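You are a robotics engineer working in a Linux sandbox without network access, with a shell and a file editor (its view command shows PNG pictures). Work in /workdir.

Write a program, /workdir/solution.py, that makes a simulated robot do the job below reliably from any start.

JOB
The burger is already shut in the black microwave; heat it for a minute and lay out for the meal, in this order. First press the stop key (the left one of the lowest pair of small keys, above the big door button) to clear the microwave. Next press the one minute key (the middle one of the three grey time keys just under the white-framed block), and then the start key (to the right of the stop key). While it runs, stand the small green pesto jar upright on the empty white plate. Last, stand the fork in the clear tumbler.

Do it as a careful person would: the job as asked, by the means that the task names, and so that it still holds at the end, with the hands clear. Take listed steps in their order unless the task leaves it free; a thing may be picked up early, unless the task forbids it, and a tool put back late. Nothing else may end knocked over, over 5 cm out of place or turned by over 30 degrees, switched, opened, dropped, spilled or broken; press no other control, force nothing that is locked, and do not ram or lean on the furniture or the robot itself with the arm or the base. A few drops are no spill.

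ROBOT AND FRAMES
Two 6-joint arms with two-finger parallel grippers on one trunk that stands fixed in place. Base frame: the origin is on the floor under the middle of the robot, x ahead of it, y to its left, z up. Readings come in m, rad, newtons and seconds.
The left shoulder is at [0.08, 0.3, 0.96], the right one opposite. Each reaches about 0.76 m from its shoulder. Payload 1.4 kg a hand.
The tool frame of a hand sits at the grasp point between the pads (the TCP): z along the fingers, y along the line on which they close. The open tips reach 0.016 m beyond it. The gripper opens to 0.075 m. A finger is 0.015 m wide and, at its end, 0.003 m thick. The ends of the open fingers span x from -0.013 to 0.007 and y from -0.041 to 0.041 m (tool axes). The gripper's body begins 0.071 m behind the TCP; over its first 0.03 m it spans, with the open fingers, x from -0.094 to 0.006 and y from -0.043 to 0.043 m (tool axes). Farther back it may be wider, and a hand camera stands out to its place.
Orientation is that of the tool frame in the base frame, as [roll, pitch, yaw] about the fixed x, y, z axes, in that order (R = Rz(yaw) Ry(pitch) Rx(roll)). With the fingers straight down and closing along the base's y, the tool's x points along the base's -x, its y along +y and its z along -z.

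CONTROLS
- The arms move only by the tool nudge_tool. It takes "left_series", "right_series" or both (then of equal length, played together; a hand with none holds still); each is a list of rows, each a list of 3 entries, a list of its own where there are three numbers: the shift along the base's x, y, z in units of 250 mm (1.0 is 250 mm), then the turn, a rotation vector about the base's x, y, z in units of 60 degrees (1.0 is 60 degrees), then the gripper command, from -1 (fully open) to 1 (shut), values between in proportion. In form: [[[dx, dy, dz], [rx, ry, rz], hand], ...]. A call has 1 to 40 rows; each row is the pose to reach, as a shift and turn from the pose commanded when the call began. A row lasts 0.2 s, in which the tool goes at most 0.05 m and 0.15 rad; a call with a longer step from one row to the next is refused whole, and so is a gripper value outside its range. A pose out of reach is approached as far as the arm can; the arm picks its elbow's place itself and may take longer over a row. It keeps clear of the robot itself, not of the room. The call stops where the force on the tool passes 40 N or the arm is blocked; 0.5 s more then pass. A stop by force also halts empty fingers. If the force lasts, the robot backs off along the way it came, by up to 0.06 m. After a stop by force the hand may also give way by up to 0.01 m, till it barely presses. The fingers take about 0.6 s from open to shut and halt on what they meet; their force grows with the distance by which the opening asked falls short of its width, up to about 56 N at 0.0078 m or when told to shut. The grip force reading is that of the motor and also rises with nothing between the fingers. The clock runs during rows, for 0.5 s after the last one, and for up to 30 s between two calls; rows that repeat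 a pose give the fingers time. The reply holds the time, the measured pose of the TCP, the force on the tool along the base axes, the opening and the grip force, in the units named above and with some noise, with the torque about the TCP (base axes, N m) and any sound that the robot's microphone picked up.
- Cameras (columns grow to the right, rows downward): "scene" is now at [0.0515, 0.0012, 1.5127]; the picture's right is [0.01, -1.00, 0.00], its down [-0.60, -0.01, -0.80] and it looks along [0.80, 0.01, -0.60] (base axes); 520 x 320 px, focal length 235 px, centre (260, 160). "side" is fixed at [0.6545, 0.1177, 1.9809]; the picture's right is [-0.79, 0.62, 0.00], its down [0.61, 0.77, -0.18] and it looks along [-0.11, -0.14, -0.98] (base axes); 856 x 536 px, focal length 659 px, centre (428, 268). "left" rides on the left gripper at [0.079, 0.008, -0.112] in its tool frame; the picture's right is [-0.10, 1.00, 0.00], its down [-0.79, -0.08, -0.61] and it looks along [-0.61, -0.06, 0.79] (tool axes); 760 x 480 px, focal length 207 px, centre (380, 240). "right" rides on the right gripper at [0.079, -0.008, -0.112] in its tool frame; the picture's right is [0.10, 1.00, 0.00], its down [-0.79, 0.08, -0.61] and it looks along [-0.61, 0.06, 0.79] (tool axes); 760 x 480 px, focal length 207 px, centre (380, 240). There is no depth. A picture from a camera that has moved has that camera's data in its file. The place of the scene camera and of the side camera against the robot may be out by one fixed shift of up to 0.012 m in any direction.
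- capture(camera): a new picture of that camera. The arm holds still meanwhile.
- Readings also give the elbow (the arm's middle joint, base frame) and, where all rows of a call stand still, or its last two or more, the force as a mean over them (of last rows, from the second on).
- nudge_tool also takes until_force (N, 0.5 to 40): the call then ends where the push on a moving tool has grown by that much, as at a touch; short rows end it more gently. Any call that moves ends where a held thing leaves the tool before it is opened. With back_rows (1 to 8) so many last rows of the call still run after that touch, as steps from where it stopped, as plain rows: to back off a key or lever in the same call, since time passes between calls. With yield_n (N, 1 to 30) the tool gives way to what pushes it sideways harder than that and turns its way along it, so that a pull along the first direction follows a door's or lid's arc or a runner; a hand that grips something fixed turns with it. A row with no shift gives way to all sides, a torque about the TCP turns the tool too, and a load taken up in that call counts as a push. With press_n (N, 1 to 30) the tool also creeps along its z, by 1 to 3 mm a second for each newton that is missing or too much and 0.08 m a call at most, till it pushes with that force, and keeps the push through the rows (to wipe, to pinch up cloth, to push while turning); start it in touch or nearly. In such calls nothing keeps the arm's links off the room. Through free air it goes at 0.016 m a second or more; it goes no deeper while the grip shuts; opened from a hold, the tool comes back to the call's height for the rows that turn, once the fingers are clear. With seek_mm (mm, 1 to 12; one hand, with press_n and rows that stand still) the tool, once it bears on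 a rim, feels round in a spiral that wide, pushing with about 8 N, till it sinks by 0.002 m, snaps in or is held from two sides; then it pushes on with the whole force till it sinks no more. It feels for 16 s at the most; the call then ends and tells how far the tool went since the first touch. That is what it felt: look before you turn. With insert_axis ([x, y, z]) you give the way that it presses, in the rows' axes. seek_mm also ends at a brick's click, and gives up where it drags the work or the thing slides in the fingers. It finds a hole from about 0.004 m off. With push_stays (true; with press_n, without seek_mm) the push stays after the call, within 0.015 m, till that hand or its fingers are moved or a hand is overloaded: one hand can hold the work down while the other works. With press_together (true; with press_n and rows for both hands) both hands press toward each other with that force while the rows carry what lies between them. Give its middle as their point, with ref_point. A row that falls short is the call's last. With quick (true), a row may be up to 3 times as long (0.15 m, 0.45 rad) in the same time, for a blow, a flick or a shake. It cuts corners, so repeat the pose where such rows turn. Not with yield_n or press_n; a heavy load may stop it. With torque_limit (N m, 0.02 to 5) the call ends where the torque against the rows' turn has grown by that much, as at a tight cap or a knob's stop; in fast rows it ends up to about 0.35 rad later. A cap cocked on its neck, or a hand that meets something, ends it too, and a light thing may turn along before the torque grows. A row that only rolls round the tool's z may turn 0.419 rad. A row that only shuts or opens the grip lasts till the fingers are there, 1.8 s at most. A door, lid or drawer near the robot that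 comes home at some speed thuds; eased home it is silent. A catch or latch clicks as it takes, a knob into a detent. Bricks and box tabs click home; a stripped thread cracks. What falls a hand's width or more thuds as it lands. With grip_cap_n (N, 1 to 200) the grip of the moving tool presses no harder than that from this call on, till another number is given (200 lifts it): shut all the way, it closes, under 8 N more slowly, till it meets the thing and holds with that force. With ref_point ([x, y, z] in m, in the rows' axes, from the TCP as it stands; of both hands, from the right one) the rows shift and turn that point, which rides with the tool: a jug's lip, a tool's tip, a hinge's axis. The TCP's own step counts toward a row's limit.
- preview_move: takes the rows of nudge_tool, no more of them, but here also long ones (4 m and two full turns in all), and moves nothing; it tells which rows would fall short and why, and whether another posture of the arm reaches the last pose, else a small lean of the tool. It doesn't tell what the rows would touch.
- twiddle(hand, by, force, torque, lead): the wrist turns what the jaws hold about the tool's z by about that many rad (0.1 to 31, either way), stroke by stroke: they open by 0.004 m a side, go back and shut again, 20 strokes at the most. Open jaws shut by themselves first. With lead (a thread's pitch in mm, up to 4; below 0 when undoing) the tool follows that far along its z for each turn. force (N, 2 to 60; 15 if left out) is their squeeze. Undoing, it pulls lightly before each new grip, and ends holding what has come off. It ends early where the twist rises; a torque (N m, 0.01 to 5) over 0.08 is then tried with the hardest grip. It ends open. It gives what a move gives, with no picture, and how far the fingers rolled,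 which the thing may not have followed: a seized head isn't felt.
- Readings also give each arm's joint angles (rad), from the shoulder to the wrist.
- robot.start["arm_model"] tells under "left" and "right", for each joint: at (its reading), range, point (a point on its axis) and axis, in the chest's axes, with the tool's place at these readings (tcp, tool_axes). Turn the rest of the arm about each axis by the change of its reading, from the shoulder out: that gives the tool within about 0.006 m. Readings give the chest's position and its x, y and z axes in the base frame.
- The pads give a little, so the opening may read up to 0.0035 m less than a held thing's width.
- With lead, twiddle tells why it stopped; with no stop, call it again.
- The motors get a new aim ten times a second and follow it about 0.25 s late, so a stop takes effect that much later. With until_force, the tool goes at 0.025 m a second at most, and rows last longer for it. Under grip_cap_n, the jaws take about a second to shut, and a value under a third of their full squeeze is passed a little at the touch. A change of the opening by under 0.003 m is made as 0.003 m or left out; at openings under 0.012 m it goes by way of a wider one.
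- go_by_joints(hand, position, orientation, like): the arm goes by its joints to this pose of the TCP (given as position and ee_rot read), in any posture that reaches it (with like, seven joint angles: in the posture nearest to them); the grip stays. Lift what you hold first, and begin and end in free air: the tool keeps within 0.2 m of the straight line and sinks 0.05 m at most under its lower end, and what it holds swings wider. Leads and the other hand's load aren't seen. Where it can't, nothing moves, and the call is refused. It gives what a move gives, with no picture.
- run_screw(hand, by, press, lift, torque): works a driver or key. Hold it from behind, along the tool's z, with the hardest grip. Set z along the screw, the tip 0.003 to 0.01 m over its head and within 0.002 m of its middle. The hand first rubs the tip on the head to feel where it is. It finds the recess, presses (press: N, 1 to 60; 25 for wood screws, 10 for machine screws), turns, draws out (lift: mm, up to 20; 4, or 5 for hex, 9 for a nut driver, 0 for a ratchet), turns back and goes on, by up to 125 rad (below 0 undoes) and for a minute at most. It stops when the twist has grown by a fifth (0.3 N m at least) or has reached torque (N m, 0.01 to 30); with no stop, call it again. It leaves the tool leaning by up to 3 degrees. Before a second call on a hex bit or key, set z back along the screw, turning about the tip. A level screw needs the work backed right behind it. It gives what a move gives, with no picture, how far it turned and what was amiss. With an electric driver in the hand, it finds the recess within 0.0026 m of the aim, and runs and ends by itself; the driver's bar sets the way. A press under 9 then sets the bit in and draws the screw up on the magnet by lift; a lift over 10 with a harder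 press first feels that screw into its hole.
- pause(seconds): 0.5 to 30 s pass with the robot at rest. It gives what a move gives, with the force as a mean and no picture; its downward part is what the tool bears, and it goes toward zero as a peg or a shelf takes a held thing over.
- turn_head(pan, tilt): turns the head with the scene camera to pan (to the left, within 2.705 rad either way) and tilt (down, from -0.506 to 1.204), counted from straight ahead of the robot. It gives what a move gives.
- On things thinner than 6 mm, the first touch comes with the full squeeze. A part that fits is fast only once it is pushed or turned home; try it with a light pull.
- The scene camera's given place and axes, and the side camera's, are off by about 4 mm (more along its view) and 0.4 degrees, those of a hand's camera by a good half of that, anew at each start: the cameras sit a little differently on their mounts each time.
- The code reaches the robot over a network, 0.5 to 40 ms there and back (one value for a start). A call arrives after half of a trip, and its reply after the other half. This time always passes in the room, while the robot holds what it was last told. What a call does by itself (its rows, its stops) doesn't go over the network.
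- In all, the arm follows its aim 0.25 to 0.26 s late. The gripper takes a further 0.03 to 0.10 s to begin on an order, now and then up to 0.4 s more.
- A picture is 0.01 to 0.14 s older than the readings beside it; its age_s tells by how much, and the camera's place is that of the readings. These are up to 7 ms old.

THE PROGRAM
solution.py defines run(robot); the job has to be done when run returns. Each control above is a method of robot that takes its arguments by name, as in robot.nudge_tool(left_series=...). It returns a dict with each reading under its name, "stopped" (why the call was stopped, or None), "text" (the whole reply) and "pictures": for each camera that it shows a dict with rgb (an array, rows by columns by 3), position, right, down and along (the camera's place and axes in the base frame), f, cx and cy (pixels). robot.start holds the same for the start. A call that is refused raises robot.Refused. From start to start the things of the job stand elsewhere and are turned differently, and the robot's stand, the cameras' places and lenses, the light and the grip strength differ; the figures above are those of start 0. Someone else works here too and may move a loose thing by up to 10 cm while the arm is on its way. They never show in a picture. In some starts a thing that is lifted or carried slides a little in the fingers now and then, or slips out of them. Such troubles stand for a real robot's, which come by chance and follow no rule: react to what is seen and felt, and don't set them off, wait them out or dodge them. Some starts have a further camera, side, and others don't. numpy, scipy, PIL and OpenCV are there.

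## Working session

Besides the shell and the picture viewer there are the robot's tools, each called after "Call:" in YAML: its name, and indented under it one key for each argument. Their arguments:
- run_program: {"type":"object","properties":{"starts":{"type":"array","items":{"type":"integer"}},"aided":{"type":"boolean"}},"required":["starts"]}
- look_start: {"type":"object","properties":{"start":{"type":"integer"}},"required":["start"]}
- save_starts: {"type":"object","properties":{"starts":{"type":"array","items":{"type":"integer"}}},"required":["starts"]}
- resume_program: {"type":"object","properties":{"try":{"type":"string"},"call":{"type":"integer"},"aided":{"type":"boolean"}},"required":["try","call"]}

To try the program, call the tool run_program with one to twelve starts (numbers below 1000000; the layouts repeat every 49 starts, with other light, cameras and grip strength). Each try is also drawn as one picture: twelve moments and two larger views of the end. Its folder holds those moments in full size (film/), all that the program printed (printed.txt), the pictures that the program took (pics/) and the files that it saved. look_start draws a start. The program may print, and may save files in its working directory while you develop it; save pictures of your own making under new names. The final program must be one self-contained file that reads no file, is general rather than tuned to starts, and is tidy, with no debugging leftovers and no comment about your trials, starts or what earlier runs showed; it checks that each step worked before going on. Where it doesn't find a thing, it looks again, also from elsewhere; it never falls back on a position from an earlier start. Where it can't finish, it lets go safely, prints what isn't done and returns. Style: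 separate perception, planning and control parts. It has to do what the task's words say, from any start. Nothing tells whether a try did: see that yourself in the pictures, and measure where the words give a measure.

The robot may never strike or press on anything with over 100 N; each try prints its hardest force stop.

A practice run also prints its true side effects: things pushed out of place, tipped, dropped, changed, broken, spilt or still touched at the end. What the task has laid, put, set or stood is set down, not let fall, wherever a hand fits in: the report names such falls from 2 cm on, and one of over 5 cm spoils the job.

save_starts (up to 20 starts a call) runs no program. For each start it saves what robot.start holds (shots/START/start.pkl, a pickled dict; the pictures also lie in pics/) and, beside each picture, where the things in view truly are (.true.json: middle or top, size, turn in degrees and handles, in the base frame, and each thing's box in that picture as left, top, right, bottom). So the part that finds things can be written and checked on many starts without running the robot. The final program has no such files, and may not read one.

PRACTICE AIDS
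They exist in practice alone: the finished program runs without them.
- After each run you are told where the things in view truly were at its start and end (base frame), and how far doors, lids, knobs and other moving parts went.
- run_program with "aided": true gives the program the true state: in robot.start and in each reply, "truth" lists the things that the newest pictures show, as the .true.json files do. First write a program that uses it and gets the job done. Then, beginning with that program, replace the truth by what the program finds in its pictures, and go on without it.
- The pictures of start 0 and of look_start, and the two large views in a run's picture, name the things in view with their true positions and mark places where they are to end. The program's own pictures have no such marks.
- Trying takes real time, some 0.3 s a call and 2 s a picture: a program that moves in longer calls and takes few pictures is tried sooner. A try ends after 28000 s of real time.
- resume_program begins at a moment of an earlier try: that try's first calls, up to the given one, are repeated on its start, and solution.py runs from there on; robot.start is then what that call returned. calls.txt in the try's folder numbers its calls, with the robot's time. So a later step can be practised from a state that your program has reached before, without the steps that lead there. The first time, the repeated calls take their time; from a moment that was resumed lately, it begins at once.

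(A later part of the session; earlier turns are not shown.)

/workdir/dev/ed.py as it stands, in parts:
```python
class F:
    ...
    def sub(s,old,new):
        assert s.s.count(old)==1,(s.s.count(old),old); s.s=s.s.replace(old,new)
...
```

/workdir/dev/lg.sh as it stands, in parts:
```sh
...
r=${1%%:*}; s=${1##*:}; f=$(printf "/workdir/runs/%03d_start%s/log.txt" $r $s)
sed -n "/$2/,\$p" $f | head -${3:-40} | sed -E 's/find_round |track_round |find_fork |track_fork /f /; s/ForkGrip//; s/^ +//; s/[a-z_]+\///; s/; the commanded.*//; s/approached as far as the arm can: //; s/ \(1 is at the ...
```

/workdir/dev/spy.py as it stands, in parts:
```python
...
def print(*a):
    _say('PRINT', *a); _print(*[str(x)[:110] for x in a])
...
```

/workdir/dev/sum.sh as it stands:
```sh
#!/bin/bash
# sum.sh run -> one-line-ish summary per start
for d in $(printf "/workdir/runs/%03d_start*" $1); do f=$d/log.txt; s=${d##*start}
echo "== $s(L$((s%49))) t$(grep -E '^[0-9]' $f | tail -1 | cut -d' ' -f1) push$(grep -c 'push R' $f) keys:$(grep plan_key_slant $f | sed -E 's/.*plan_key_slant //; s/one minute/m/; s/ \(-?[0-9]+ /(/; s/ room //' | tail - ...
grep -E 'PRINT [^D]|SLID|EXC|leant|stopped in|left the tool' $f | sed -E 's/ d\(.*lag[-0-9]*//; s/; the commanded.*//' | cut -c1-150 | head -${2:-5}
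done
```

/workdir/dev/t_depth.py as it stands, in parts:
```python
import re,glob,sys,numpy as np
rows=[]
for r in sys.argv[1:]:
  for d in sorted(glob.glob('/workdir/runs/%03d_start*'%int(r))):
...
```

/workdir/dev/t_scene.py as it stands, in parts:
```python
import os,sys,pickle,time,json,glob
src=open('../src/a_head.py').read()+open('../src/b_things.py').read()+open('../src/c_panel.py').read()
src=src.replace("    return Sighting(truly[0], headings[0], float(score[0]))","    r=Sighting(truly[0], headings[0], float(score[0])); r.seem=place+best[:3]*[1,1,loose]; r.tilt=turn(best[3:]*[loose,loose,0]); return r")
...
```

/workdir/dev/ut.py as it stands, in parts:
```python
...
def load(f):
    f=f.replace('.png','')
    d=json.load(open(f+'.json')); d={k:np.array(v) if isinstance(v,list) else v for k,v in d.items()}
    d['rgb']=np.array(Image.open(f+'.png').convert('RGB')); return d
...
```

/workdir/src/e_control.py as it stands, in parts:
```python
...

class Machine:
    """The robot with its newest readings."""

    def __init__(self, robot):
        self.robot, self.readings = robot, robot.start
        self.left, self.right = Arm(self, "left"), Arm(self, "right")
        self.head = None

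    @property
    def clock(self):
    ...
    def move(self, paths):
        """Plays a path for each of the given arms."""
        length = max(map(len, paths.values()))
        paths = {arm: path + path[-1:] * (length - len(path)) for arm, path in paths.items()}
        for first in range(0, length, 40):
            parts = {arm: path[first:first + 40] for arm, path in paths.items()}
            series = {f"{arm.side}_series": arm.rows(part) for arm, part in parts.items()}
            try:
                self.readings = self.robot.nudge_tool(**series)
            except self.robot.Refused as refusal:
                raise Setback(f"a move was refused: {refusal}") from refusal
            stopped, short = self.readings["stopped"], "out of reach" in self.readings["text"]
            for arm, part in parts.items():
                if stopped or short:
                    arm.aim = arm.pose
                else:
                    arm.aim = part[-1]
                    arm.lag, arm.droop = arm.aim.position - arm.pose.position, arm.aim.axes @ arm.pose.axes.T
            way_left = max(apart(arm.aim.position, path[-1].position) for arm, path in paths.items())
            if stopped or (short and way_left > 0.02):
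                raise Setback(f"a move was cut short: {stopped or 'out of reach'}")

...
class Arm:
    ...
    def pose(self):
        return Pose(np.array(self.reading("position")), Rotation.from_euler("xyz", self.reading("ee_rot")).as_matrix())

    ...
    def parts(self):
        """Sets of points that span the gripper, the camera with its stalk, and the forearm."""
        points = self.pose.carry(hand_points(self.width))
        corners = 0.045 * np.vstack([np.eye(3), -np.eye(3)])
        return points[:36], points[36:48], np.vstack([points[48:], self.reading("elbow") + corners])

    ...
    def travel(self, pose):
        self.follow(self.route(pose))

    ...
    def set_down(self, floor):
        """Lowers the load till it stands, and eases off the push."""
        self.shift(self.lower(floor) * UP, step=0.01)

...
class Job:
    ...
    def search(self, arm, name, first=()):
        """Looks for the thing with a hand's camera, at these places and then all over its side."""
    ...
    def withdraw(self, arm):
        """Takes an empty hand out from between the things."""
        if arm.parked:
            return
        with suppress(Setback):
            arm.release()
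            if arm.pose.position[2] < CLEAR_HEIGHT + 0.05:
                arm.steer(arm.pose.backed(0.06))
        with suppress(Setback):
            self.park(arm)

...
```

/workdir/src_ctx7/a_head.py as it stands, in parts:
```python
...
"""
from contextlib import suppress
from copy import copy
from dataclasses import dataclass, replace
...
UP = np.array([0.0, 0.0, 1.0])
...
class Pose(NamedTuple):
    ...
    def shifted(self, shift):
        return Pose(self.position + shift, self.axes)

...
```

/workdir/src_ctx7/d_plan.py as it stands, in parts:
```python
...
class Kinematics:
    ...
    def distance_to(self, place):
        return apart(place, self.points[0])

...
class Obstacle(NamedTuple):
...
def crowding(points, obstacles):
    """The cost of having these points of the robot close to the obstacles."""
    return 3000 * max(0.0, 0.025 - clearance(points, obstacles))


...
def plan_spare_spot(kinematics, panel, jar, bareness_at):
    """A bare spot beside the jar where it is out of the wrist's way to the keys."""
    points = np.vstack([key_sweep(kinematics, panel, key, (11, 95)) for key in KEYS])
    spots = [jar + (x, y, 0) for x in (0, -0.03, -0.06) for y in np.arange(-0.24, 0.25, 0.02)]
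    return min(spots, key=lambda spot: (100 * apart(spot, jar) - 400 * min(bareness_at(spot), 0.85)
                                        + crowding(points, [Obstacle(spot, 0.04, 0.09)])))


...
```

Call:
run_program:
  starts: [131415,493,527,34555,45685,222]
  aided: true

```text
start 131415: the program ran to its end; ended at 110 s after 119 calls; force stops 0; side effects: none; picture: runs/024_start131415/film.png
truly, at the start (base frame, m): stop key middle [0.804, -0.289, 0.976], slid to -0.0 (shut 0.0, open 0.001); one min key middle [0.798, -0.309, 1.046], slid to -0.0 (shut 0.0, open 0.001); start key middle [0.793, -0.327, 0.977], slid to -0.0 (shut 0.0, open 0.001); green pesto jar middle [0.528, -0.259, 0.943], turned -85.0 degrees; side plate middle [0.511, 0.029, 0.91], turned -167.0 degrees; fork middle [0.456, 0.338, 0.911], turned -175.0 degrees; tumbler middle [0.591, 0.23, 0.946], turned -154.0 degrees; lid middle [0.528, -0.259, 0.983], turned -85.0 degrees; top drawer middle [0.592, 0.467, 0.779], slid to 0.0 (shut 0.0, open 0.475); right cupboard door middle [0.394, -0.135, 0.51], turned to 0.0 degrees (shut 0.0, open 108.0); pasta bag middle [0.714, -0.409, 0.962], turned -180.0 degrees; second drawer middle [0.592, 0.467, 0.635], slid to 0.0 (shut 0.0, open 0.475)
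truly, at the end (base frame, m): stop key middle [0.804, -0.289, 0.976], slid to -0.0 (shut 0.0, open 0.001); one min key middle [0.798, -0.309, 1.046], slid to -0.0 (shut 0.0, open 0.001); start key middle [0.793, -0.327, 0.977], slid to -0.0 (shut 0.0, open 0.001); green pesto jar middle [0.509, 0.036, 0.949], turned -58.0 degrees; side plate middle [0.511, 0.029, 0.91], turned -167.0 degrees; fork middle [0.622, 0.227, 0.99], turned 173.0 degrees; tumbler middle [0.591, 0.23, 0.946], turned -154.0 degrees
truly, parts that move: stop key slides from 0 (shut) to 1 (open) mm: -0 at the start, -0 to -0 on the way, -0 at the end; one min key slides from 0 (shut) to 1 (open) mm: -0 at the start, -0 to -0 on the way, -0 at the end; start key slides from 0 (shut) to 1 (open) mm: -0 at the start, -0 to -0 on the way, -0 at the end; top drawer slides from 0 (shut) to 475 (open) mm: 0 at the start, 0 to 0 on the way, 0 at the end; right cupboard door turns from 0 (shut) to 108 (open) degrees: 0 at the start, 0 to 0 on the way, 0 at the end; second drawer slides from 0 (shut) to 475 (open) mm: 0 at the start, 0 to 0 on the way, 0 at the end; thaw by weight key slides from 0 (shut) to 1 (open) mm: -0 at the start, -0 to -0 on the way, -0 at the end; pizza key slides from 0 (shut) to 1 (open) mm: -0 at the start, -0 to -0 on the way, -0 at the end
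Done.

start 493: the program ran to its end; ended at 112 s after 117 calls; force stops 0; side effects: none; picture: runs/024_start493/film.png
truly, at the start (base frame, m): stop key middle [0.804, -0.339, 0.976], slid to -0.0 (shut 0.0, open 0.001); one min key middle [0.798, -0.359, 1.046], slid to -0.0 (shut 0.0, open 0.001); start key middle [0.793, -0.377, 0.977], slid to -0.0 (shut 0.0, open 0.001); green pesto jar middle [0.415, -0.231, 0.943], turned 31.0 degrees; side plate middle [0.461, -0.024, 0.91], turned -176.0 degrees; fork middle [0.445, 0.298, 0.911], turned -132.0 degrees; tumbler middle [0.609, 0.206, 0.946], turned -84.0 degrees; lid middle [0.415, -0.231, 0.983], turned 30.0 degrees; top drawer middle [0.592, 0.417, 0.779], slid to 0.0 (shut 0.0, open 0.475); second drawer middle [0.592, 0.417, 0.635], slid to 0.0 (shut 0.0, open 0.475); right cupboard door middle [0.394, -0.185, 0.51], turned to 0.0 degrees (shut 0.0, open 108.0); pasta bag middle [0.714, -0.459, 0.962], turned -180.0 degrees
truly, at the end (base frame, m): stop key middle [0.804, -0.339, 0.976], slid to -0.0 (shut 0.0, open 0.001); one min key middle [0.798, -0.359, 1.046], slid to -0.0 (shut 0.0, open 0.001); start key middle [0.793, -0.377, 0.977], slid to -0.0 (shut 0.0, open 0.001); green pesto jar middle [0.464, -0.02, 0.949], turned 53.0 degrees; side plate middle [0.461, -0.024, 0.91], turned -176.0 degrees; fork middle [0.64, 0.2, 0.99], turned 169.0 degrees; tumbler middle [0.609, 0.206, 0.946], turned -84.0 degrees; lid middle [0.464, -0.02, 0.989], turned 53.0 degrees
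truly, parts that move: stop key slides from 0 (shut) to 1 (open) mm: -0 at the start, -0 to -0 on the way, -0 at the end; one min key slides from 0 (shut) to 1 (open) mm: -0 at the start, -0 to -0 on the way, -0 at the end; start key slides from 0 (shut) to 1 (open) mm: -0 at the start, -0 to -0 on the way, -0 at the end; top drawer slides from 0 (shut) to 475 (open) mm: 0 at the start, 0 to 0 on the way, 0 at the end; second drawer slides from 0 (shut) to 475 (open) mm: 0 at the start, 0 to 0 on the way, 0 at the end; right cupboard door turns from 0 (shut) to 108 (open) degrees: 0 at the start, 0 to 0 on the way, 0 at the end; thaw by weight key slides from 0 (shut) to 1 (open) mm: -0 at the start, -0 to -0 on the way, -0 at the end; pizza key slides from 0 (shut) to 1 (open) mm: -0 at the start, -0 to -0 on the way, -0 at the end
Done.

start 527: the program ran to its end; ended at 112 s after 87 calls; force stops 0; side effects: none; picture: runs/024_start527/film.png
truly, at the start (base frame, m): stop key middle [0.804, -0.289, 0.976], slid to -0.0 (shut 0.0, open 0.001); one min key middle [0.798, -0.309, 1.046], slid to -0.0 (shut 0.0, open 0.001); start key middle [0.793, -0.327, 0.977], slid to -0.0 (shut 0.0, open 0.001); green pesto jar middle [0.599, -0.202, 0.943], turned -119.0 degrees; side plate middle [0.486, 0.021, 0.91], turned 15.0 degrees; fork middle [0.487, 0.282, 0.911], turned 111.0 degrees; tumbler middle [0.608, 0.281, 0.946], turned -53.0 degrees; lid middle [0.599, -0.202, 0.983], turned -119.0 degrees; top drawer middle [0.592, 0.467, 0.779], slid to 0.0 (shut 0.0, open 0.475); second drawer middle [0.592, 0.467, 0.635], slid to 0.0 (shut 0.0, open 0.475); right cupboard door middle [0.394, -0.135, 0.51], turned to 0.0 degrees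 (shut 0.0, open 108.0); pasta bag middle [0.714, -0.409, 0.962], turned -180.0 degrees
truly, at the end (base frame, m): stop key middle [0.804, -0.289, 0.976], slid to -0.0 (shut 0.0, open 0.001); one min key middle [0.798, -0.309, 1.046], slid to -0.0 (shut 0.0, open 0.001); start key middle [0.793, -0.327, 0.977], slid to -0.0 (shut 0.0, open 0.001); green pesto jar middle [0.614, -0.099, 0.943], turned -114.0 degrees; side plate middle [0.486, 0.021, 0.91], turned 15.0 degrees; fork middle [0.487, 0.282, 0.911], turned 111.0 degrees; tumbler middle [0.608, 0.281, 0.946], turned -53.0 degrees
truly, parts that move: stop key slides from 0 (shut) to 1 (open) mm: -0 at the start, -0 to -0 on the way, -0 at the end; one min key slides from 0 (shut) to 1 (open) mm: -0 at the start, -0 to -0 on the way, -0 at the end; start key slides from 0 (shut) to 1 (open) mm: -0 at the start, -0 to -0 on the way, -0 at the end; top drawer slides from 0 (shut) to 475 (open) mm: 0 at the start, 0 to 0 on the way, 0 at the end; second drawer slides from 0 (shut) to 475 (open) mm: 0 at the start, 0 to 0 on the way, 0 at the end; right cupboard door turns from 0 (shut) to 108 (open) degrees: 0 at the start, 0 to 0 on the way, 0 at the end; thaw by weight key slides from 0 (shut) to 1 (open) mm: -0 at the start, -0 to -0 on the way, -0 at the end; pizza key slides from 0 (shut) to 1 (open) mm: -0 at the start, -0 to -0 on the way, -0 at the end
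Setback: the arm is held up on its way to the keys.
Setback: the arm is held up on its way to the keys.
Setback: the arm is held up on its way to the keys.
Setback: the jar's place is out of reach.
Setback: the jar's place is out of reach.
Not done: starting the microwave, standing the jar on the plate, standing the fork in the tumbler, waiting for

start 34555: the program ran to its end; ended at 150 s after 152 calls; force stops 0; side effects: none; picture: runs/024_start34555/film.png
truly, at the start (base frame, m): stop key middle [0.804, -0.289, 0.976], slid to -0.0 (shut 0.0, open 0.001); one min key middle [0.798, -0.309, 1.046], slid to -0.0 (shut 0.0, open 0.001); start key middle [0.793, -0.327, 0.977], slid to -0.0 (shut 0.0, open 0.001); green pesto jar middle [0.453, -0.212, 0.943], turned 129.0 degrees; side plate middle [0.507, 0.004, 0.91], turned -5.0 degrees; fork middle [0.397, 0.286, 0.911], turned -114.0 degrees; tumbler middle [0.592, 0.337, 0.946], turned -25.0 degrees; lid middle [0.453, -0.212, 0.983], turned 128.0 degrees; top drawer middle [0.592, 0.467, 0.779], slid to 0.0 (shut 0.0, open 0.475); second drawer middle [0.592, 0.467, 0.635], slid to 0.0 (shut 0.0, open 0.475); right cupboard door middle [0.394, -0.135, 0.51], turned to 0.0 degrees (shut 0.0, open 108.0); pasta bag middle [0.714, -0.409, 0.962], turned -180.0 degrees
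truly, at the end (base frame, m): stop key middle [0.804, -0.289, 0.976], slid to -0.0 (shut 0.0, open 0.001); one min key middle [0.798, -0.309, 1.046], slid to -0.0 (shut 0.0, open 0.001); start key middle [0.793, -0.327, 0.977], slid to -0.0 (shut 0.0, open 0.001); green pesto jar middle [0.51, 0.002, 0.949], turned 112.0 degrees; side plate middle [0.507, 0.004, 0.91], turned -5.0 degrees; fork middle [0.623, 0.338, 0.99], turned -178.0 degrees; tumbler middle [0.592, 0.337, 0.946], turned -25.0 degrees; lid middle [0.51, 0.002, 0.989], turned 112.0 degrees; microwave wall switch middle [0.716, -0.439, 1.046], turned to 10.0 degrees (shut -10.0, open 10.0)
truly, parts that move: stop key slides from 0 (shut) to 1 (open) mm: -0 at the start, -0 to -0 on the way, -0 at the end; one min key slides from 0 (shut) to 1 (open) mm: -0 at the start, -0 to -0 on the way, -0 at the end; start key slides from 0 (shut) to 1 (open) mm: -0 at the start, -0 to -0 on the way, -0 at the end; top drawer slides from 0 (shut) to 475 (open) mm: 0 at the start, 0 to 0 on the way, 0 at the end; second drawer slides from 0 (shut) to 475 (open) mm: 0 at the start, 0 to 0 on the way, 0 at the end; right cupboard door turns from 0 (shut) to 108 (open) degrees: 0 at the start, 0 to 0 on the way, 0 at the end; microwave wall switch turns from -10 (shut) to 10 (open) degrees: 10 at the start, 10 to 10 on the way, 10 at the end; pizza key slides from 0 (shut) to 1 (open) mm: -0 at the start, -0 to -0 on the way, -0 at the end
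Setback: a move was cut short: stopped in row 3 (right hand): the held thing left the tool; the commanded pose
Done.

start 45685: the program ran to its end; ended at 146 s after 139 calls; force stops 0; side effects: none; picture: runs/024_start45685/film.png
truly, at the start (base frame, m): stop key middle [0.754, -0.389, 0.976], slid to -0.0 (shut 0.0, open 0.001); one min key middle [0.748, -0.409, 1.046], slid to -0.0 (shut 0.0, open 0.001); start key middle [0.743, -0.427, 0.977], slid to -0.0 (shut 0.0, open 0.001); green pesto jar middle [0.389, -0.248, 0.943], turned -145.0 degrees; side plate middle [0.414, -0.083, 0.91], turned -85.0 degrees; fork middle [0.406, 0.14, 0.911], turned -71.0 degrees; tumbler middle [0.517, 0.221, 0.946], turned -50.0 degrees; lid middle [0.389, -0.248, 0.983], turned -145.0 degrees; top drawer middle [0.542, 0.367, 0.779], slid to 0.0 (shut 0.0, open 0.475); cheese slice middle [0.645, 0.54, 0.909]; cheese saucer middle [0.645, 0.54, 0.91], turned -90.0 degrees; microwave wall switch middle [0.666, -0.539, 1.046], turned to 10.0 degrees (shut -10.0, open 10.0); pasta bag middle [0.664, -0.509, 0.962], turned -180.0 degrees
truly, at the end (base frame, m): stop key middle [0.754, -0.389, 0.976], slid to -0.0 (shut 0.0, open 0.001); one min key middle [0.748, -0.409, 1.046], slid to -0.0 (shut 0.0, open 0.001); start key middle [0.743, -0.427, 0.977], slid to -0.0 (shut 0.0, open 0.001); green pesto jar middle [0.421, -0.081, 0.949], turned -113.0 degrees; side plate middle [0.414, -0.083, 0.91], turned -85.0 degrees; fork middle [0.548, 0.217, 0.988], turned -11.0 degrees; tumbler middle [0.517, 0.221, 0.946], turned -50.0 degrees; lid middle [0.421, -0.081, 0.989], turned -113.0 degrees; microwave wall switch middle [0.666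, -0.539, 1.046], turned to 10.0 degrees (shut -10.0, open 10.0)
truly, parts that move: stop key slides from 0 (shut) to 1 (open) mm: -0 at the start, -0 to -0 on the way, -0 at the end; one min key slides from 0 (shut) to 1 (open) mm: -0 at the start, -0 to -0 on the way, -0 at the end; start key slides from 0 (shut) to 1 (open) mm: -0 at the start, -0 to -0 on the way, -0 at the end; top drawer slides from 0 (shut) to 475 (open) mm: 0 at the start, 0 to 0 on the way, 0 at the end; microwave wall switch turns from -10 (shut) to 10 (open) degrees: 10 at the start, 10 to 10 on the way, 10 at the end; thaw by weight key slides from 0 (shut) to 1 (open) mm: -0 at the start, -0 to -0 on the way, -0 at the end; pizza key slides from 0 (shut) to 1 (open) mm: -0 at the start, -0 to -0 on the way, -0 at the end; baked potato key slides from 0 (shut) to 1 (open) mm: -0 at the start, -0 to -0 on the way, -0 at the end
Setback: a move was cut short: stopped in row 5 (left hand): the held thing left the tool; the commanded pose 
Done.

start 222: the program ran to its end; ended at 116 s after 116 calls; force stops 0; side effects: none; picture: runs/024_start222/film.png
truly, at the start (base frame, m): green pesto jar middle [0.578, -0.245, 0.943], turned 20.0 degrees; side plate middle [0.608, -0.087, 0.91], turned -177.0 degrees; fork middle [0.369, 0.275, 0.911], turned 83.0 degrees; tumbler middle [0.529, 0.112, 0.946], turned -129.0 degrees; lid middle [0.578, -0.245, 0.983], turned 20.0 degrees; top drawer middle [0.592, 0.467, 0.779], slid to 0.0 (shut 0.0, open 0.475); second drawer middle [0.592, 0.467, 0.635], slid to 0.0 (shut 0.0, open 0.475); right cupboard door middle [0.394, -0.135, 0.51], turned to 0.0 degrees (shut 0.0, open 108.0); pasta bag middle [0.714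, -0.409, 0.962], turned -180.0 degrees
truly, at the end (base frame, m): stop key middle [0.804, -0.289, 0.976], slid to -0.0 (shut 0.0, open 0.001); one min key middle [0.798, -0.309, 1.046], slid to -0.0 (shut 0.0, open 0.001); start key middle [0.793, -0.327, 0.977], slid to -0.0 (shut 0.0, open 0.001); green pesto jar middle [0.608, -0.088, 0.949], turned 37.0 degrees; side plate middle [0.608, -0.087, 0.91], turned -177.0 degrees; fork middle [0.566, 0.099, 0.991], turned 171.0 degrees; tumbler middle [0.536, 0.106, 0.946], turned -128.0 degrees; lid middle [0.608, -0.088, 0.989], turned 37.0 degrees
truly, parts that move: top drawer slides from 0 (shut) to 475 (open) mm: 0 at the start, 0 to 0 on the way, 0 at the end; second drawer slides from 0 (shut) to 475 (open) mm: 0 at the start, 0 to 0 on the way, 0 at the end; right cupboard door turns from 0 (shut) to 108 (open) degrees: 0 at the start, 0 to 0 on the way, 0 at the end; stop key slides from 0 (shut) to 1 (open) mm: -0 at the start, -0 to -0 on the way, -0 at the end; one min key slides from 0 (shut) to 1 (open) mm: -0 at the start, -0 to -0 on the way, -0 at the end; start key slides from 0 (shut) to 1 (open) mm: -0 at the start, -0 to -0 on the way, -0 at the end; microwave wall switch turns from -10 (shut) to 10 (open) degrees: 10 at the start, 10 to 10 on the way, 10 at the end; pizza key slides from 0 (shut) to 1 (open) mm: -0 at the start, -0 to -0 on the way, -0 at the end
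Done.
```

```bash
cd /workdir; bash dev/sum.sh 24 6; sed -E 's/([0-9])\.[0-9]([ )])/\1\2/g; s/find_round |track_round /f /' runs/024_start527/log.txt | sed -n '6,200p' | cut -c1-200 | head -90
```

```text
== 131415(L46) t109.7 push15 keys:stop(14 75)16 m(8 95)43 start(20 95)25   (True,15,0) stand 0.75
== 222(L26) t115.6 push15 keys:stop(17 75)21 m(8 95)30 start(20 60)29   (True,0,0) stand 0.80
   #28 find_held_jar SLID by(0 -0 -6)
== 34555(L10) t149.7 push14 keys:stop(17 95)32 m(8 95)44 start(17 95)30   (True,0,0) stand 0.75
46.6 carry_jar/steer R n3 in(48 -4 9) tilt0/p42 stopped in row 3 (right hand): the held thing left the tool
PRINT Setback: a move was cut short: stopped in row 3 (right hand): the held thing left the tool
   #28 find_held_jar SLID by(0 -0 -55)
   #34 find_held_jar SLID by(0 0 -51)
   #39 find_held_jar SLID by(-0 0 -18)
   #45 find_held_jar SLID by(0 -0 13)
== 45685(L17) t146.2 push15 keys:stop(8 95)31 m(8 95)69 start(8 95)46   (False,5,0)(False,0,-10) stand 0.65
91.2 place_fork/travel L n12 in(119 -26 131) tilt175/p65 stopped in row 5 (left hand): the held thing left the tool
PRINT Setback: a move was cut short: stopped in row 5 (left hand): the held thing left the tool
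== 493(L3) t112.0 push15 keys:stop(8 95)39 m(8 95)71 start(8 95)46   (True,0,0) stand 0.80
== 527(L37) t112.2 push6 keys:stop(8 95)60 m(8 95)88 start(8 95)74  spare (609 -94 900) bare 0.82
spare (620 157 900) bare 0.91  stand
PRINT Setback: the arm is held up on its way to the keys.
PRINT Setback: the arm is held up on its way to the keys.
PRINT Setback: the arm is held up on its way to the keys.
PRINT Setback: the jar's place is out of reach.
PRINT Setback: the jar's place is out of reach.
107.7 put_back/travel R n7 in(132 -3 58) tilt0/p25 stopped in row 5 (right hand): the held thing left the tool
   #3 f scene sto jar 0.74 (609 -194 900) err(10 8)
   #4 f scene tumbler 0.36 (613 295 900) err(5 14)
   #5 f scene sto jar 0.74 (609 -194 900) err(10 8)
9 face_panel/travel R n13 d(361 28 -101) p(658 -302 1094) F(-4 -1 -0) w0 lag-4
   #7 track_panel 0.97 tip(38 -54 -121)
   #8 track_panel 0.97 tip(37 -54 -122) '17'
   #8 plan_key_slant stop (0 14 60) room 12
   #8 plan_key_slant one minute (0 8 95) room 43
   #8 plan_key_slant start (0 20 95) room 26
14 make_room/park R n13 d(-361 -28 101) p(300 -331 1205) F(2 2 3) w0 lag5
   #9 plan_spare_spot (609 -94 900) bare 0.82
17 take_jar/travel R n7 d(220 118 -136) p(518 -212 1063) F(-4 -2 -3) w75 lag-1
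   #10 f right sto jar 0.85 (604 -200 891) err(5 2)
19 take_jar/steer R n5 d(22 0 -77) p(541 -209 993) F(-2 -0 2) w75 lag7
   #11 f right sto jar 0.76 (605 -202 894) err(6 0)
21 take_jar/steer R n3 d(29 1 -31) p(567 -209 956) F(-6 -1 -1) w75 lag1
   #12 f right sto jar 0.70 (601 -203 892) err(2 -1)
22 take_jar/steer R n3 d(40 8 -32) p(608 -201 925) F(-5 -2 0) w75 lag3
23 grip/set_fingers R n2 d(0 0 0) p(609 -201 925) F(-3 1 0) w58 lag3
25 carry_jar/steer R n3 d(0 0 41) p(598 -204 937) F(-8 -1 -7) w58 lag-27 in(-4 2 -19) tilt5/p46
26 carry_jar/steer R n2 d(0 0 28) p(600 -203 963) F(-3 0 -6) w58 lag-30 in(-4 2 -18) tilt5/p47
28 carry_jar/steer R n3 d(7 55 3) p(605 -150 974) F(-6 -2 -4) w58 lag-22 in(-5 2 -19) tilt3/p44
30 carry_jar/steer R n2 d(5 29 -7) p(610 -123 965) F(-10 -3 -6) w58 lag-24 in(-4 2 -19) tilt2/p43
31 carry_jar/steer R n2 d(5 31 1) p(618 -91 967) F(-15 -5 -7) w58 lag-24 in(-4 3 -19) tilt0/p42
32 set_jar_down/steer R n2 d(-2 0 -26) p(616 -91 943) F(0 -0 -1) w58 lag-21 in(-5 1 -18) tilt0/p41
33 set_down/lower R n2 d(0 0 -10) p(617 -90 938) F(1 0 -0) w58 lag-16 in(-5 2 -19) tilt1/p41
34 set_down/lower R n1 d(0 0 -6) p(616 -91 930) F(-3 -2 -1) w58 lag-18 in(-5 1 -18) tilt0/p41
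35 set_down/lower R n1 d(0 0 -6) p(617 -90 927) F(-4 -2 -2) w58 lag-15 in(-5 1 -18) tilt1/p41
36 set_down/lower R n1 d(0 0 -6) p(620 -89 927) F(1 0 1) w58 lag-9 in(-5 1 -19) tilt2/p40
36 set_jar_down/set_down R n1 d(0 0 8) p(619 -89 928) F(-6 -2 -4) w58 lag-17 in(-5 1 -19) tilt1/p40
38 release/set_fingers R n2 d(0 0 0) p(619 -90 927) F(1 -0 -0) w75 lag-18 right hand out of reach, approached as far as the arm can: row 1 (row 1: the arm can't take that pose from this posture; short
40 make_room/set_jar_down R n6 d(-87 -32 137) p(543 -119 1076) F(-1 -2 -4) w75 lag12
   #19 f right sto jar 0.86 (609 -93 893) err(0 -1)
44 face_panel/travel R n16 d(111 -178 19) p(653 -292 1096) F(7 1 1) w0 lag12
   #20 track_panel 0.96 tip(26 -56 -130) '17'
   #20 plan_key_slant stop (0 8 95) room 56
   #20 plan_key_slant one minute (0 8 95) room 92
   #20 plan_key_slant start (0 8 95) room 77
47 press/push R n6 d(117 22 -122) p(767 -271 982) F(-10 -2 1) w0 lag20
   #21 track_panel 0.91 tip(-22 55 -29) '17'
49 press/push R n2 d(12 -6 -12) p(780 -276 972) F(-14 -0 1) w0 lag23
PRINT Setback: the arm is held up on its way to the keys.
50 release/set_fingers R n2 d(0 0 0) p(780 -276 973) F(-7 -1 1) w0 lag24
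51 withdraw/steer R n3 d(-49 32 8) p(733 -246 969) F(8 0 -2) w0 lag12
55 withdraw/park R n17 d(-423 -77 242) p(309 -325 1222) F(0 2 -1) w0 lag22
   #22 f scene sto jar 0.71 (620 -83 900) err(11 9)
59 face_panel/travel R n13 d(351 29 -109) p(656 -296 1105) F(-7 -2 -2) w0 lag15
   #23 track_panel 0.97 tip(32 -65 -126) '17'
   #23 plan_key_slant stop (0 8 95) room 59
   #23 plan_key_slant one minute (0 8 95) room 88
   #23 plan_key_slant start (0 8 95) room 74
63 press/push R n6 d(109 25 -128) p(766 -267 983) F(-9 -1 1) w0 lag22
   #24 track_panel 0.91 tip(-25 54 -31) '17'
65 press/push R n3 d(13 -9 -13) p(780 -277 971) F(-13 -2 2) w0 lag23
PRINT Setback: the arm is held up on its way to the keys.
66 release/set_fingers R n2 d(0 0 0) p(780 -277 972) F(-7 0 0) w0 lag24
67 withdraw/steer R n3 d(-50 31 8) p(734 -248 968) F(11 2 -2) w0 lag11
71 withdraw/park R n17 d(-423 -76 243) p(309 -323 1221) F(1 -2 5) w0 lag22
   #25 f scene sto jar 0.70 (620 -83 900) err(11 9)
75 face_panel/travel R n13 d(351 29 -109) p(656 -295 1105) F(-7 -2 -2) w0 lag15
   #26 track_panel 0.97 tip(32 -65 -126) '17'
   #26 plan_key_slant stop (0 8 95) room 59
   #26 plan_key_slant one minute (0 8 95) room 88
   #26 plan_key_slant start (0 8 95) room 74
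79 press/push R n6 d(109 25 -128) p(767 -267 982) F(-10 -1 2) w0 lag21
   #27 track_panel 0.90 tip(-25 54 -30) '17'
81 press/push R n3 d(12 -9 -13) p(780 -276 972) F(-9 0 0) w0 lag23
PRINT Setback: the arm is held up on its way to the keys.
82 release/set_fingers R n2 d(0 0 0) p(780 -276 972) F(-6 -0 1) w0 lag24
83 withdraw/steer R n3 d(-50 31 8) p(732 -247 970) F(8 2 -2) w0 lag13
87 withdraw/park R n17 d(-423 -77 242) p(309 -323 1220) F(1 2 0) w0 lag21
   #28 f scene sto jar 0.71 (620 -83 900) err(11 9)
91 face_panel/travel R n13 d(352 29 -109) p(656 -295 1104) F(-7 -0 -3) w0 lag14
   #29 track_panel 0.97 tip(32 -64 -126) '17'
   #29 plan_key_slant stop (0 8 95) room 60
   #29 plan_key_slant one minute (0 8 95) room 88
   #29 plan_key_slant start (0 8 95) room 74
96 make_room/park R n13 d(-352 -29 109) p(309 -324 1223) F(1 2 1) w0 lag24
   #30 plan_spare_spot (620 157 900) bare 0.91
98 take_jar/travel R n8 d(231 212 -139) p(537 -111 1080) F(-9 -3 -5) w75 lag19
   #31 f right sto jar 0.88 (612 -93 893) err(3 -1)
101 take_jar/steer R n5 d(11 -5 -93) p(550 -115 992) F(0 1 2) w75 lag25
   #32 f right sto jar 0.77 (618 -92 893) err(9 -0)
102 take_jar/steer R n3 d(33 9 -31) p(581 -107 957) F(-2 0 2) w75 lag20
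   #33 f right sto jar 0.75 (614 -94 892) err(5 -2)
104 take_jar/steer R n3 d(37 15 -30) p(619 -93 926) F(-9 -3 -1) w75 lag20
105 grip/set_fingers R n2 d(0 0 0) p(619 -92 926) F(-2 -1 0) w58 lag21
PRINT Setback: the jar's place is out of reach.
PRINT Setback: the jar's place is out of reach.
107 put_back/travel R n7 d(4 5 60) p(616 -93 1086) F(4 2 2) w0 lag121 in(132 -3 58) tilt0/p25 stopped in row 5 (right hand): the held thing left the tool; the commanded pose is now the measured one
```

```bash
cd /workdir; grep -h -o "hand out of reach.*" runs/*/log.txt | sed -E 's/[0-9]+(\.[0-9]+)?/N/g' | sort | uniq -c | sort -rn | cut -c1-420; grep -n "out of reach," runs/024_start527/log.txt | cut -c1-700; grep -l "out of reach," runs/*/log.txt
```

```text
      6 hand out of reach, approached as far as the arm can: row N (row N: joint N at its end (N is at the shoulder); short by N m and N rad)
      5 hand out of reach, approached as far as the arm can: row N (row N: the arm can't take that pose from this posture; short by N m and N rad)
      2 hand out of reach, approached as far as the arm can: row N (row N: the arm is stretched; short by N m and N rad)
      2 hand out of reach, approached as far as the arm can: row N (row N: joint N at its end (N is at the shoulder); short by N m and N rad) right hand out of reach, approached as far as the arm can: row N (row N: joint N at its end (N is at the shoulder); short by N m and N rad)
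      1 hand out of reach, approached as far as the arm can: row N (row N: the arm is stretched; short by N m and N rad) stops so far: N, the hardest at N N stopped in row N (right hand): the force on the tool passed its limit at N N (the readings are from after the stop); the commanded pose is now the measured one
36:38.5 release/set_fingers R n2 d(0.0 0.0 0.0) p(619.5 -90.9 927.2) F(1 -0 -0) w75 lag-18 right hand out of reach, approached as far as the arm can: row 1 (row 1: the arm can't take that pose from this posture; short by 0.0 m and 0.052 rad)
runs/008_start0/log.txt
runs/008_start18/log.txt
runs/008_start4/log.txt
runs/010_start0/log.txt
runs/011_start15/log.txt
runs/011_start48/log.txt
runs/013_start100/log.txt
runs/013_start145/log.txt
runs/014_start195/log.txt
runs/016_start315/log.txt
runs/022_start45685/log.txt
runs/024_start527/log.txt
```

```bash
cd /workdir; for f in runs/013_start100 runs/013_start145 runs/014_start195 runs/016_start315 runs/022_start45685; do echo == $f; grep -E '^[0-9]' $f/log.txt | grep -B2 -A4 -m1 "out of reach," | sed -E 's/([0-9])\.[0-9]([ )])/\1\2/g; s/approached as far as the arm can: //; s/ \(1 is at the shoulder\)//; s/ in\(.*\/p[0-9]+//' | cut -c1-220; done
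```

```text
== runs/013_start100
51 place_jar/lower R n1 d(0 0 -6) p(595 23 958) F(8 5 -1) w57 lag-27
52 place_jar/lower R n1 d(0 0 -6) p(595 23 958) F(9 6 0) w57 lag-21
53 place_jar/set_fingers R n2 d(0 0 0) p(594 23 957) F(1 0 -0) w75 lag-22 right hand out of reach, row 1 (row 1: the arm can't take that pose from this posture; short by 0 m and 0.07 rad)
55 stand_jar/place_jar R n5 d(-80 -55 128) p(523 -27 1098) F(-4 -3 -6) w75 lag12
58 stand_jar/park R n9 d(-213 -298 113) p(308 -326 1223) F(-0 0 2) w75 lag24
63 search/travel L n11 d(204 -357 -39) p(362 223 1111) F(-5 2 -6) w32 lag1
65 take_fork/travel L n3 d(25 -7 -93) p(390 214 1020) F(1 1 3) w32 lag4
== runs/013_start145
14 press/push R n1 d(5 -2 -1) p(780 -283 1014) F(-15 -1 -2) w0 lag15
16 press/push R n1 d(4 0 6) p(777 -283 980) F(-20 -2 -5) w0 lag-26
17 press/push R n4 d(7 1 37) p(775 -283 953) F(12 2 -0) w0 lag-91 right hand out of reach, row 1 (row 1: the arm is stretched; short by 0.007 m and 0 rad) stops so far: 1, the hardest at 40 N stopped in row 2 (right hand
18 withdraw/set_fingers R n2 d(0 0 0) p(775 -282 956) F(7 1 -0) w0 lag3 stops so far: 1, the hardest at 40 N
19 withdraw/steer R n3 d(-42 30 30) p(733 -254 976) F(13 3 1) w0 lag-7 stops so far: 1, the hardest at 40 N
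23 withdraw/park R n16 d(-433 -76 216) p(299 -330 1209) F(-0 -1 4) w0 lag9 stops so far: 1, the hardest at 40 N
26 face_panel/travel R n13 d(354 17 -99) p(651 -315 1108) F(-6 -1 -1) w0 lag8 stops so far: 1, the hardest at 40 N
== runs/014_start195
52 carry_jar/steer L n3 d(40 36 -2) p(605 57 984) F(-13 5 -6) w57 lag-23
54 carry_jar/steer L n3 d(40 37 -2) p(646 93 982) F(-4 1 -4) w57 lag-22
55 carry_jar/steer L n3 d(40 38 -4) p(684 127 988) F(-4 0 -2) w57 lag-11 left hand out of reach, row 3 (row 3: the arm is stretched; short by 0.008 m and 0.017 rad)
57 carry_jar/steer L n2 d(-30 5 16) p(653 133 988) F(1 -1 -3) w57 lag-17
59 carry_jar/steer L n3 d(-50 9 -9) p(601 144 976) F(9 -2 -1) w57 lag-19
60 set_jar_down/steer L n1 d(11 -4 -11) p(607 142 971) F(-7 2 -5) w57 lag-12
61 set_down/lower L n3 d(0 0 -15) p(611 141 962) F(-3 2 -1) w57 lag-6
== runs/016_start315
94 take_fork/steer L n4 d(37 10 -55) p(556 342 958) F(-12 -2 -4) w32 lag-3
97 release/set_fingers L n2 d(0 0 0) p(558 343 957) F(10 0 3) w32 lag-4
98 withdraw/steer L n3 d(-19 5 56) p(539 346 997) F(5 0 0) w32 lag-20 left hand out of reach, row 3 (row 3: joint 4 at its end; short by 0.011 m and 0 rad)
101 withdraw/park L n13 d(-379 233 152) p(161 583 1161) F(1 -0 1) w32 lag12
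105 search/travel L n10 d(316 -238 -47) p(477 347 1116) F(1 0 2) w32 lag14
108 take_fork/travel L n4 d(43 -3 -85) p(522 343 1032) F(3 2 4) w32 lag15
111 take_fork/steer L n4 d(36 -2 -66) p(558 338 959) F(-6 -1 -3) w32 lag9
== runs/022_start45685
64 set_jar_down/set_down R n2 d(0 0 11) p(424 -56 998) F(-4 -4 -6) w46 lag-12
65 release/set_fingers R n2 d(0 0 0) p(426 -55 1001) F(-3 -2 -4) w71 lag-9
66 place_jar/set_jar_down R n6 d(-55 -37 169) p(382 -84 1143) F(-6 -4 -8) w71 lag-37 right hand out of reach, row 5 (row 5: joint 4 at its end; short by 0.006 m and 0 rad)
69 stand_jar/park R n9 d(-82 -246 56) p(297 -329 1201) F(1 3 0) w71 lag2
```

```bash
cd /workdir; sed -E 's/([0-9])\.[0-9]([ )])/\1\2/g; s/find_round |track_round /f /; s/; the commanded.*//' runs/024_start34555/log.txt | sed -n '/grip\/set_fingers R/,/set_jar_down/p' | cut -c1-170 | head -70; python - <<'E'
import pickle,numpy as np
L=pickle.load(open('/workdir/runs/024_start527/log.pkl','rb'))
for i in (7,20,23): print(L[i]['last']['right_ee_rot'])
E
```

```text
44 grip/set_fingers R n2 d(0 0 0) p(461 -204 944) F(-4 0 0) w58 lag-0
   #25 f scene e plate 0.98 (504 -8 900) err(-3 -12)
46 carry_jar/steer R n3 d(0 0 42) p(463 -203 984) F(-2 -0 1) w46 lag-3 in(48 -4 9) tilt0/p42 stopped in row 3 (right hand): the held thing left the tool
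PRINT Setback: a move was cut short: stopped in row 3 (right hand): the held thing left the tool
   #27 f scene e plate 0.98 (504 -8 900) err(-3 -12)
   #28 find_held_jar SLID by(0 -0 -55)
48 set_down/lower R n1 d(0 0 -6) p(464 -203 983) F(2 -0 5) w46 lag5 in(48 -4 8) tilt0/p42
48 set_down/lower R n1 d(0 0 -6) p(466 -202 984) F(2 0 7) w46 lag12 in(48 -4 8) tilt0/p41
49 regrip_jar/set_down R n2 d(0 0 11) p(465 -204 984) F(-2 -1 1) w46 lag0 in(48 -3 8) tilt0/p41
50 regrip_jar/set_fingers R n2 d(0 0 0) p(463 -204 983) F(-2 -1 -2) w75 lag-1
52 regrip_jar/steer R n4 d(-58 -11 53) p(406 -213 1036) F(1 -1 0) w75 lag-2
53 take_jar/travel R n1 d(-34 -11 25) p(369 -224 1060) F(0 1 -1) w75 lag-3
   #29 f right sto jar 0.75 (445 -208 914) err(6 4)
55 take_jar/steer R n3 d(12 1 -51) p(382 -224 1015) F(-1 1 1) w75 lag3
   #30 f right sto jar 0.69 (447 -206 915) err(8 6)
56 take_jar/steer R n3 d(31 10 -31) p(413 -215 984) F(-1 -1 1) w75 lag4
   #31 f right sto jar 0.68 (445 -205 913) err(6 7)
58 take_jar/steer R n3 d(37 12 -39) p(447 -204 941) F(-5 -1 1) w75 lag1
58 settle/steer R n1 d(3 0 2) p(452 -203 944) F(-6 -3 -2) w75 lag1
   TRUE green pesto jar (444 -211 944) yaw 128 tilt 3 [0.899, 0.989]
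60 grip/set_fingers R n2 d(0 0 0) p(452 -202 944) F(-2 -2 -0) w58 lag1
62 carry_jar/steer R n3 d(0 0 42) p(444 -205 961) F(2 -1 -6) w58 lag-24 in(8 -5 -6) tilt6/p47
64 carry_jar/steer R n2 d(0 0 24) p(450 -203 997) F(2 -0 -3) w49 lag-13 in(44 -1 29) tilt8/p45
   #34 find_held_jar SLID by(0 0 -51)
65 set_down/lower R n1 d(0 0 -6) p(452 -203 997) F(5 0 2) w49 lag-7 in(43 -1 29) tilt8/p44
66 set_down/lower R n1 d(0 0 -6) p(455 -202 996) F(4 2 5) w49 lag-1 in(44 -1 29) tilt7/p43
67 regrip_jar/set_down R n2 d(0 0 11) p(451 -203 997) F(-0 -1 -4) w49 lag-12 in(43 -1 29) tilt8/p44
68 regrip_jar/set_fingers R n2 d(0 0 0) p(451 -203 997) F(-0 -0 -3) w75 lag-12
   TRUE green pesto jar (438 -205 943) yaw 91 tilt 0 [0.9, 0.986]
69 regrip_jar/steer R n4 d(-56 -13 55) p(398 -215 1057) F(-1 -2 -4) w75 lag-7
71 take_jar/travel R n2 d(-47 -13 -1) p(354 -226 1063) F(3 1 3) w75 lag-0
   #35 f right sto jar 0.74 (441 -201 914) err(3 4)
72 take_jar/steer R n4 d(24 10 -54) p(374 -219 1013) F(0 -1 1) w75 lag4
   #36 f right sto jar 0.67 (439 -199 913) err(1 6)
74 take_jar/steer R n3 d(30 11 -31) p(405 -206 980) F(0 -1 1) w75 lag3
   #37 f right sto jar 0.67 (439 -200 913) err(1 5)
75 take_jar/steer R n3 d(39 8 -36) p(441 -198 940) F(-4 -1 0) w75 lag-1
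76 settle/steer R n1 d(2 -0 4) p(446 -198 944) F(-2 -2 -1) w75 lag-1
77 grip/set_fingers R n2 d(0 0 0) p(445 -197 944) F(-0 0 1) w57 lag-1
79 carry_jar/steer R n3 d(0 0 41) p(437 -200 964) F(-0 1 -6) w57 lag-23 in(8 -3 -6) tilt4/p46
   #39 find_held_jar SLID by(-0 0 -18)
81 carry_jar/steer R n3 d(0 0 39) p(439 -200 1002) F(-0 0 -6) w57 lag-24 in(8 -3 -5) tilt4/p46
82 carry_jar/steer R n3 d(17 49 1) p(456 -153 1011) F(-1 -2 -4) w57 lag-18 in(9 -5 -6) tilt3/p45
84 carry_jar/steer R n3 d(18 49 -6) p(473 -105 1003) F(-6 -3 -6) w57 lag-19 in(9 -7 -6) tilt2/p44
86 carry_jar/steer R n3 d(18 50 1) p(495 -55 1006) F(-7 -3 -6) w57 lag-18 in(11 -8 -5) tilt1/p43
88 carry_jar/steer R n2 d(7 25 -1) p(502 -30 1003) F(-6 -4 -6) w57 lag-19 in(11 -7 -6) tilt1/p43
89 carry_jar/steer R n2 d(7 27 0) p(509 -1 1004) F(-9 -7 -7) w57 lag-19 in(12 -8 -6) tilt0/p42
   #45 find_held_jar SLID by(0 -0 13)
   #46 f right e plate 0.90 (508 11 917) err(1 7)
91 set_jar_down/steer R n2 d(4 16 -26) p(513 13 979) F(-5 -4 -4) w57 lag-18 in(13 -9 -6) tilt1/p43
[1.937, -0.075, 1.189]
[1.934, -0.071, 1.192]
[1.932, -0.068, 1.185]
```

```bash
cd /workdir; PYTHONPATH=dev python - <<'E'
from ed import F
with F('src/a_head.py') as f:
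    f.sub('from contextlib import suppress\n','import re\nfrom contextlib import suppress\n')
with F('src/e_control.py') as f:
    f.sub('''            stopped, short = self.readings["stopped"], "out of reach" in self.readings["text"]
            for arm, part in parts.items():
                if stopped or short:
                    arm.aim = arm.pose
                else:
''','''            stopped, short = self.readings["stopped"], SHORTFALL.search(self.readings["text"])
            for arm, part in parts.items():
                if stopped:
                    arm.aim = arm.pose
                elif short:
                    last = part[int(short["row"]) - 1]
                    gap = arm.pose.position - last.position
                    arm.aim = last.shifted(gap * min(1.0, float(short["by"]) / (np.linalg.norm(gap) + 1e-6)))
                else:
''')
    f.sub('''class Machine:
''','''# A row that is out of reach ends the call, and the commanded pose stays as near to it as the arm can come.
SHORTFALL = re.compile(r"out of reach.*?row (?P<row>\\d+).*?short by (?P<by>[\\d.]+) m")


class Machine:
''')
    f.sub('''        with suppress(Setback):
            arm.travel(arm.load.taken_at.shifted(0.04 * UP))
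            arm.set_down(arm.load.taken_at.position[2])
''','''        taken_at = arm.load.taken_at
        with suppress(Setback):
            if np.linalg.norm(arm.pose.position - taken_at.position) > 0.06:
                arm.travel(taken_at.shifted(0.04 * UP))
            arm.set_down(taken_at.position[2])
''')
with F('src/d_plan.py') as f:
    f.sub('''                                        + crowding(points, [Obstacle(spot, 0.04, 0.09)])))''',
'''                                        + 3000 * max(0.0, kinematics.distance_to(spot) - 0.64)
                                        + crowding(points, [Obstacle(spot, 0.04, 0.09)])))''')
E
grep -h plan_spare runs/01[6-9]*/log.txt | sed 's/.*spot//' | tr '\n' ' '; python build.py
```

```text
 (501 -464 900) bare 0.90  (560 -385 900) bare 0.86  (565 -360 900) bare 0.89  (606 -213 900) bare 0.86  (542 -376 900) bare 0.91  (496 -482 900) bare 0.91  (538 -377 900) bare 0.87  (609 -95 900) bare 0.82  (545 -382 900) bare 0.88 
```

```bash
cd /workdir; cat > dev/cover.py <<'E'
import glob,re,collections,sys
c=collections.Counter()
for d in glob.glob('/workdir/runs/*_start*'):
    m=re.search(r'(\d+)_start(\d+)$',d)
    if m and int(m[1])>=int(sys.argv[1]) and int(m[1]) not in (22,23): c[int(m[2])%49]+=1
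for k in range(5): print(k,[l for l in range(49) if c[l]==k])
E
python dev/cover.py 17; python -c "print(200000%49, 49*4100)"
```

```text
0 [2, 4, 6, 8, 15, 16, 19, 23, 24, 48]
1 [0, 1, 5, 7, 11, 12, 14, 18, 20, 21, 22, 27, 28, 29, 30, 31, 33, 35, 36, 38, 39, 40, 41, 42, 43, 44]
2 [9, 10, 13, 17, 25, 32, 34, 37, 47]
3 [3, 26, 45, 46]
4 []
31 200900
```

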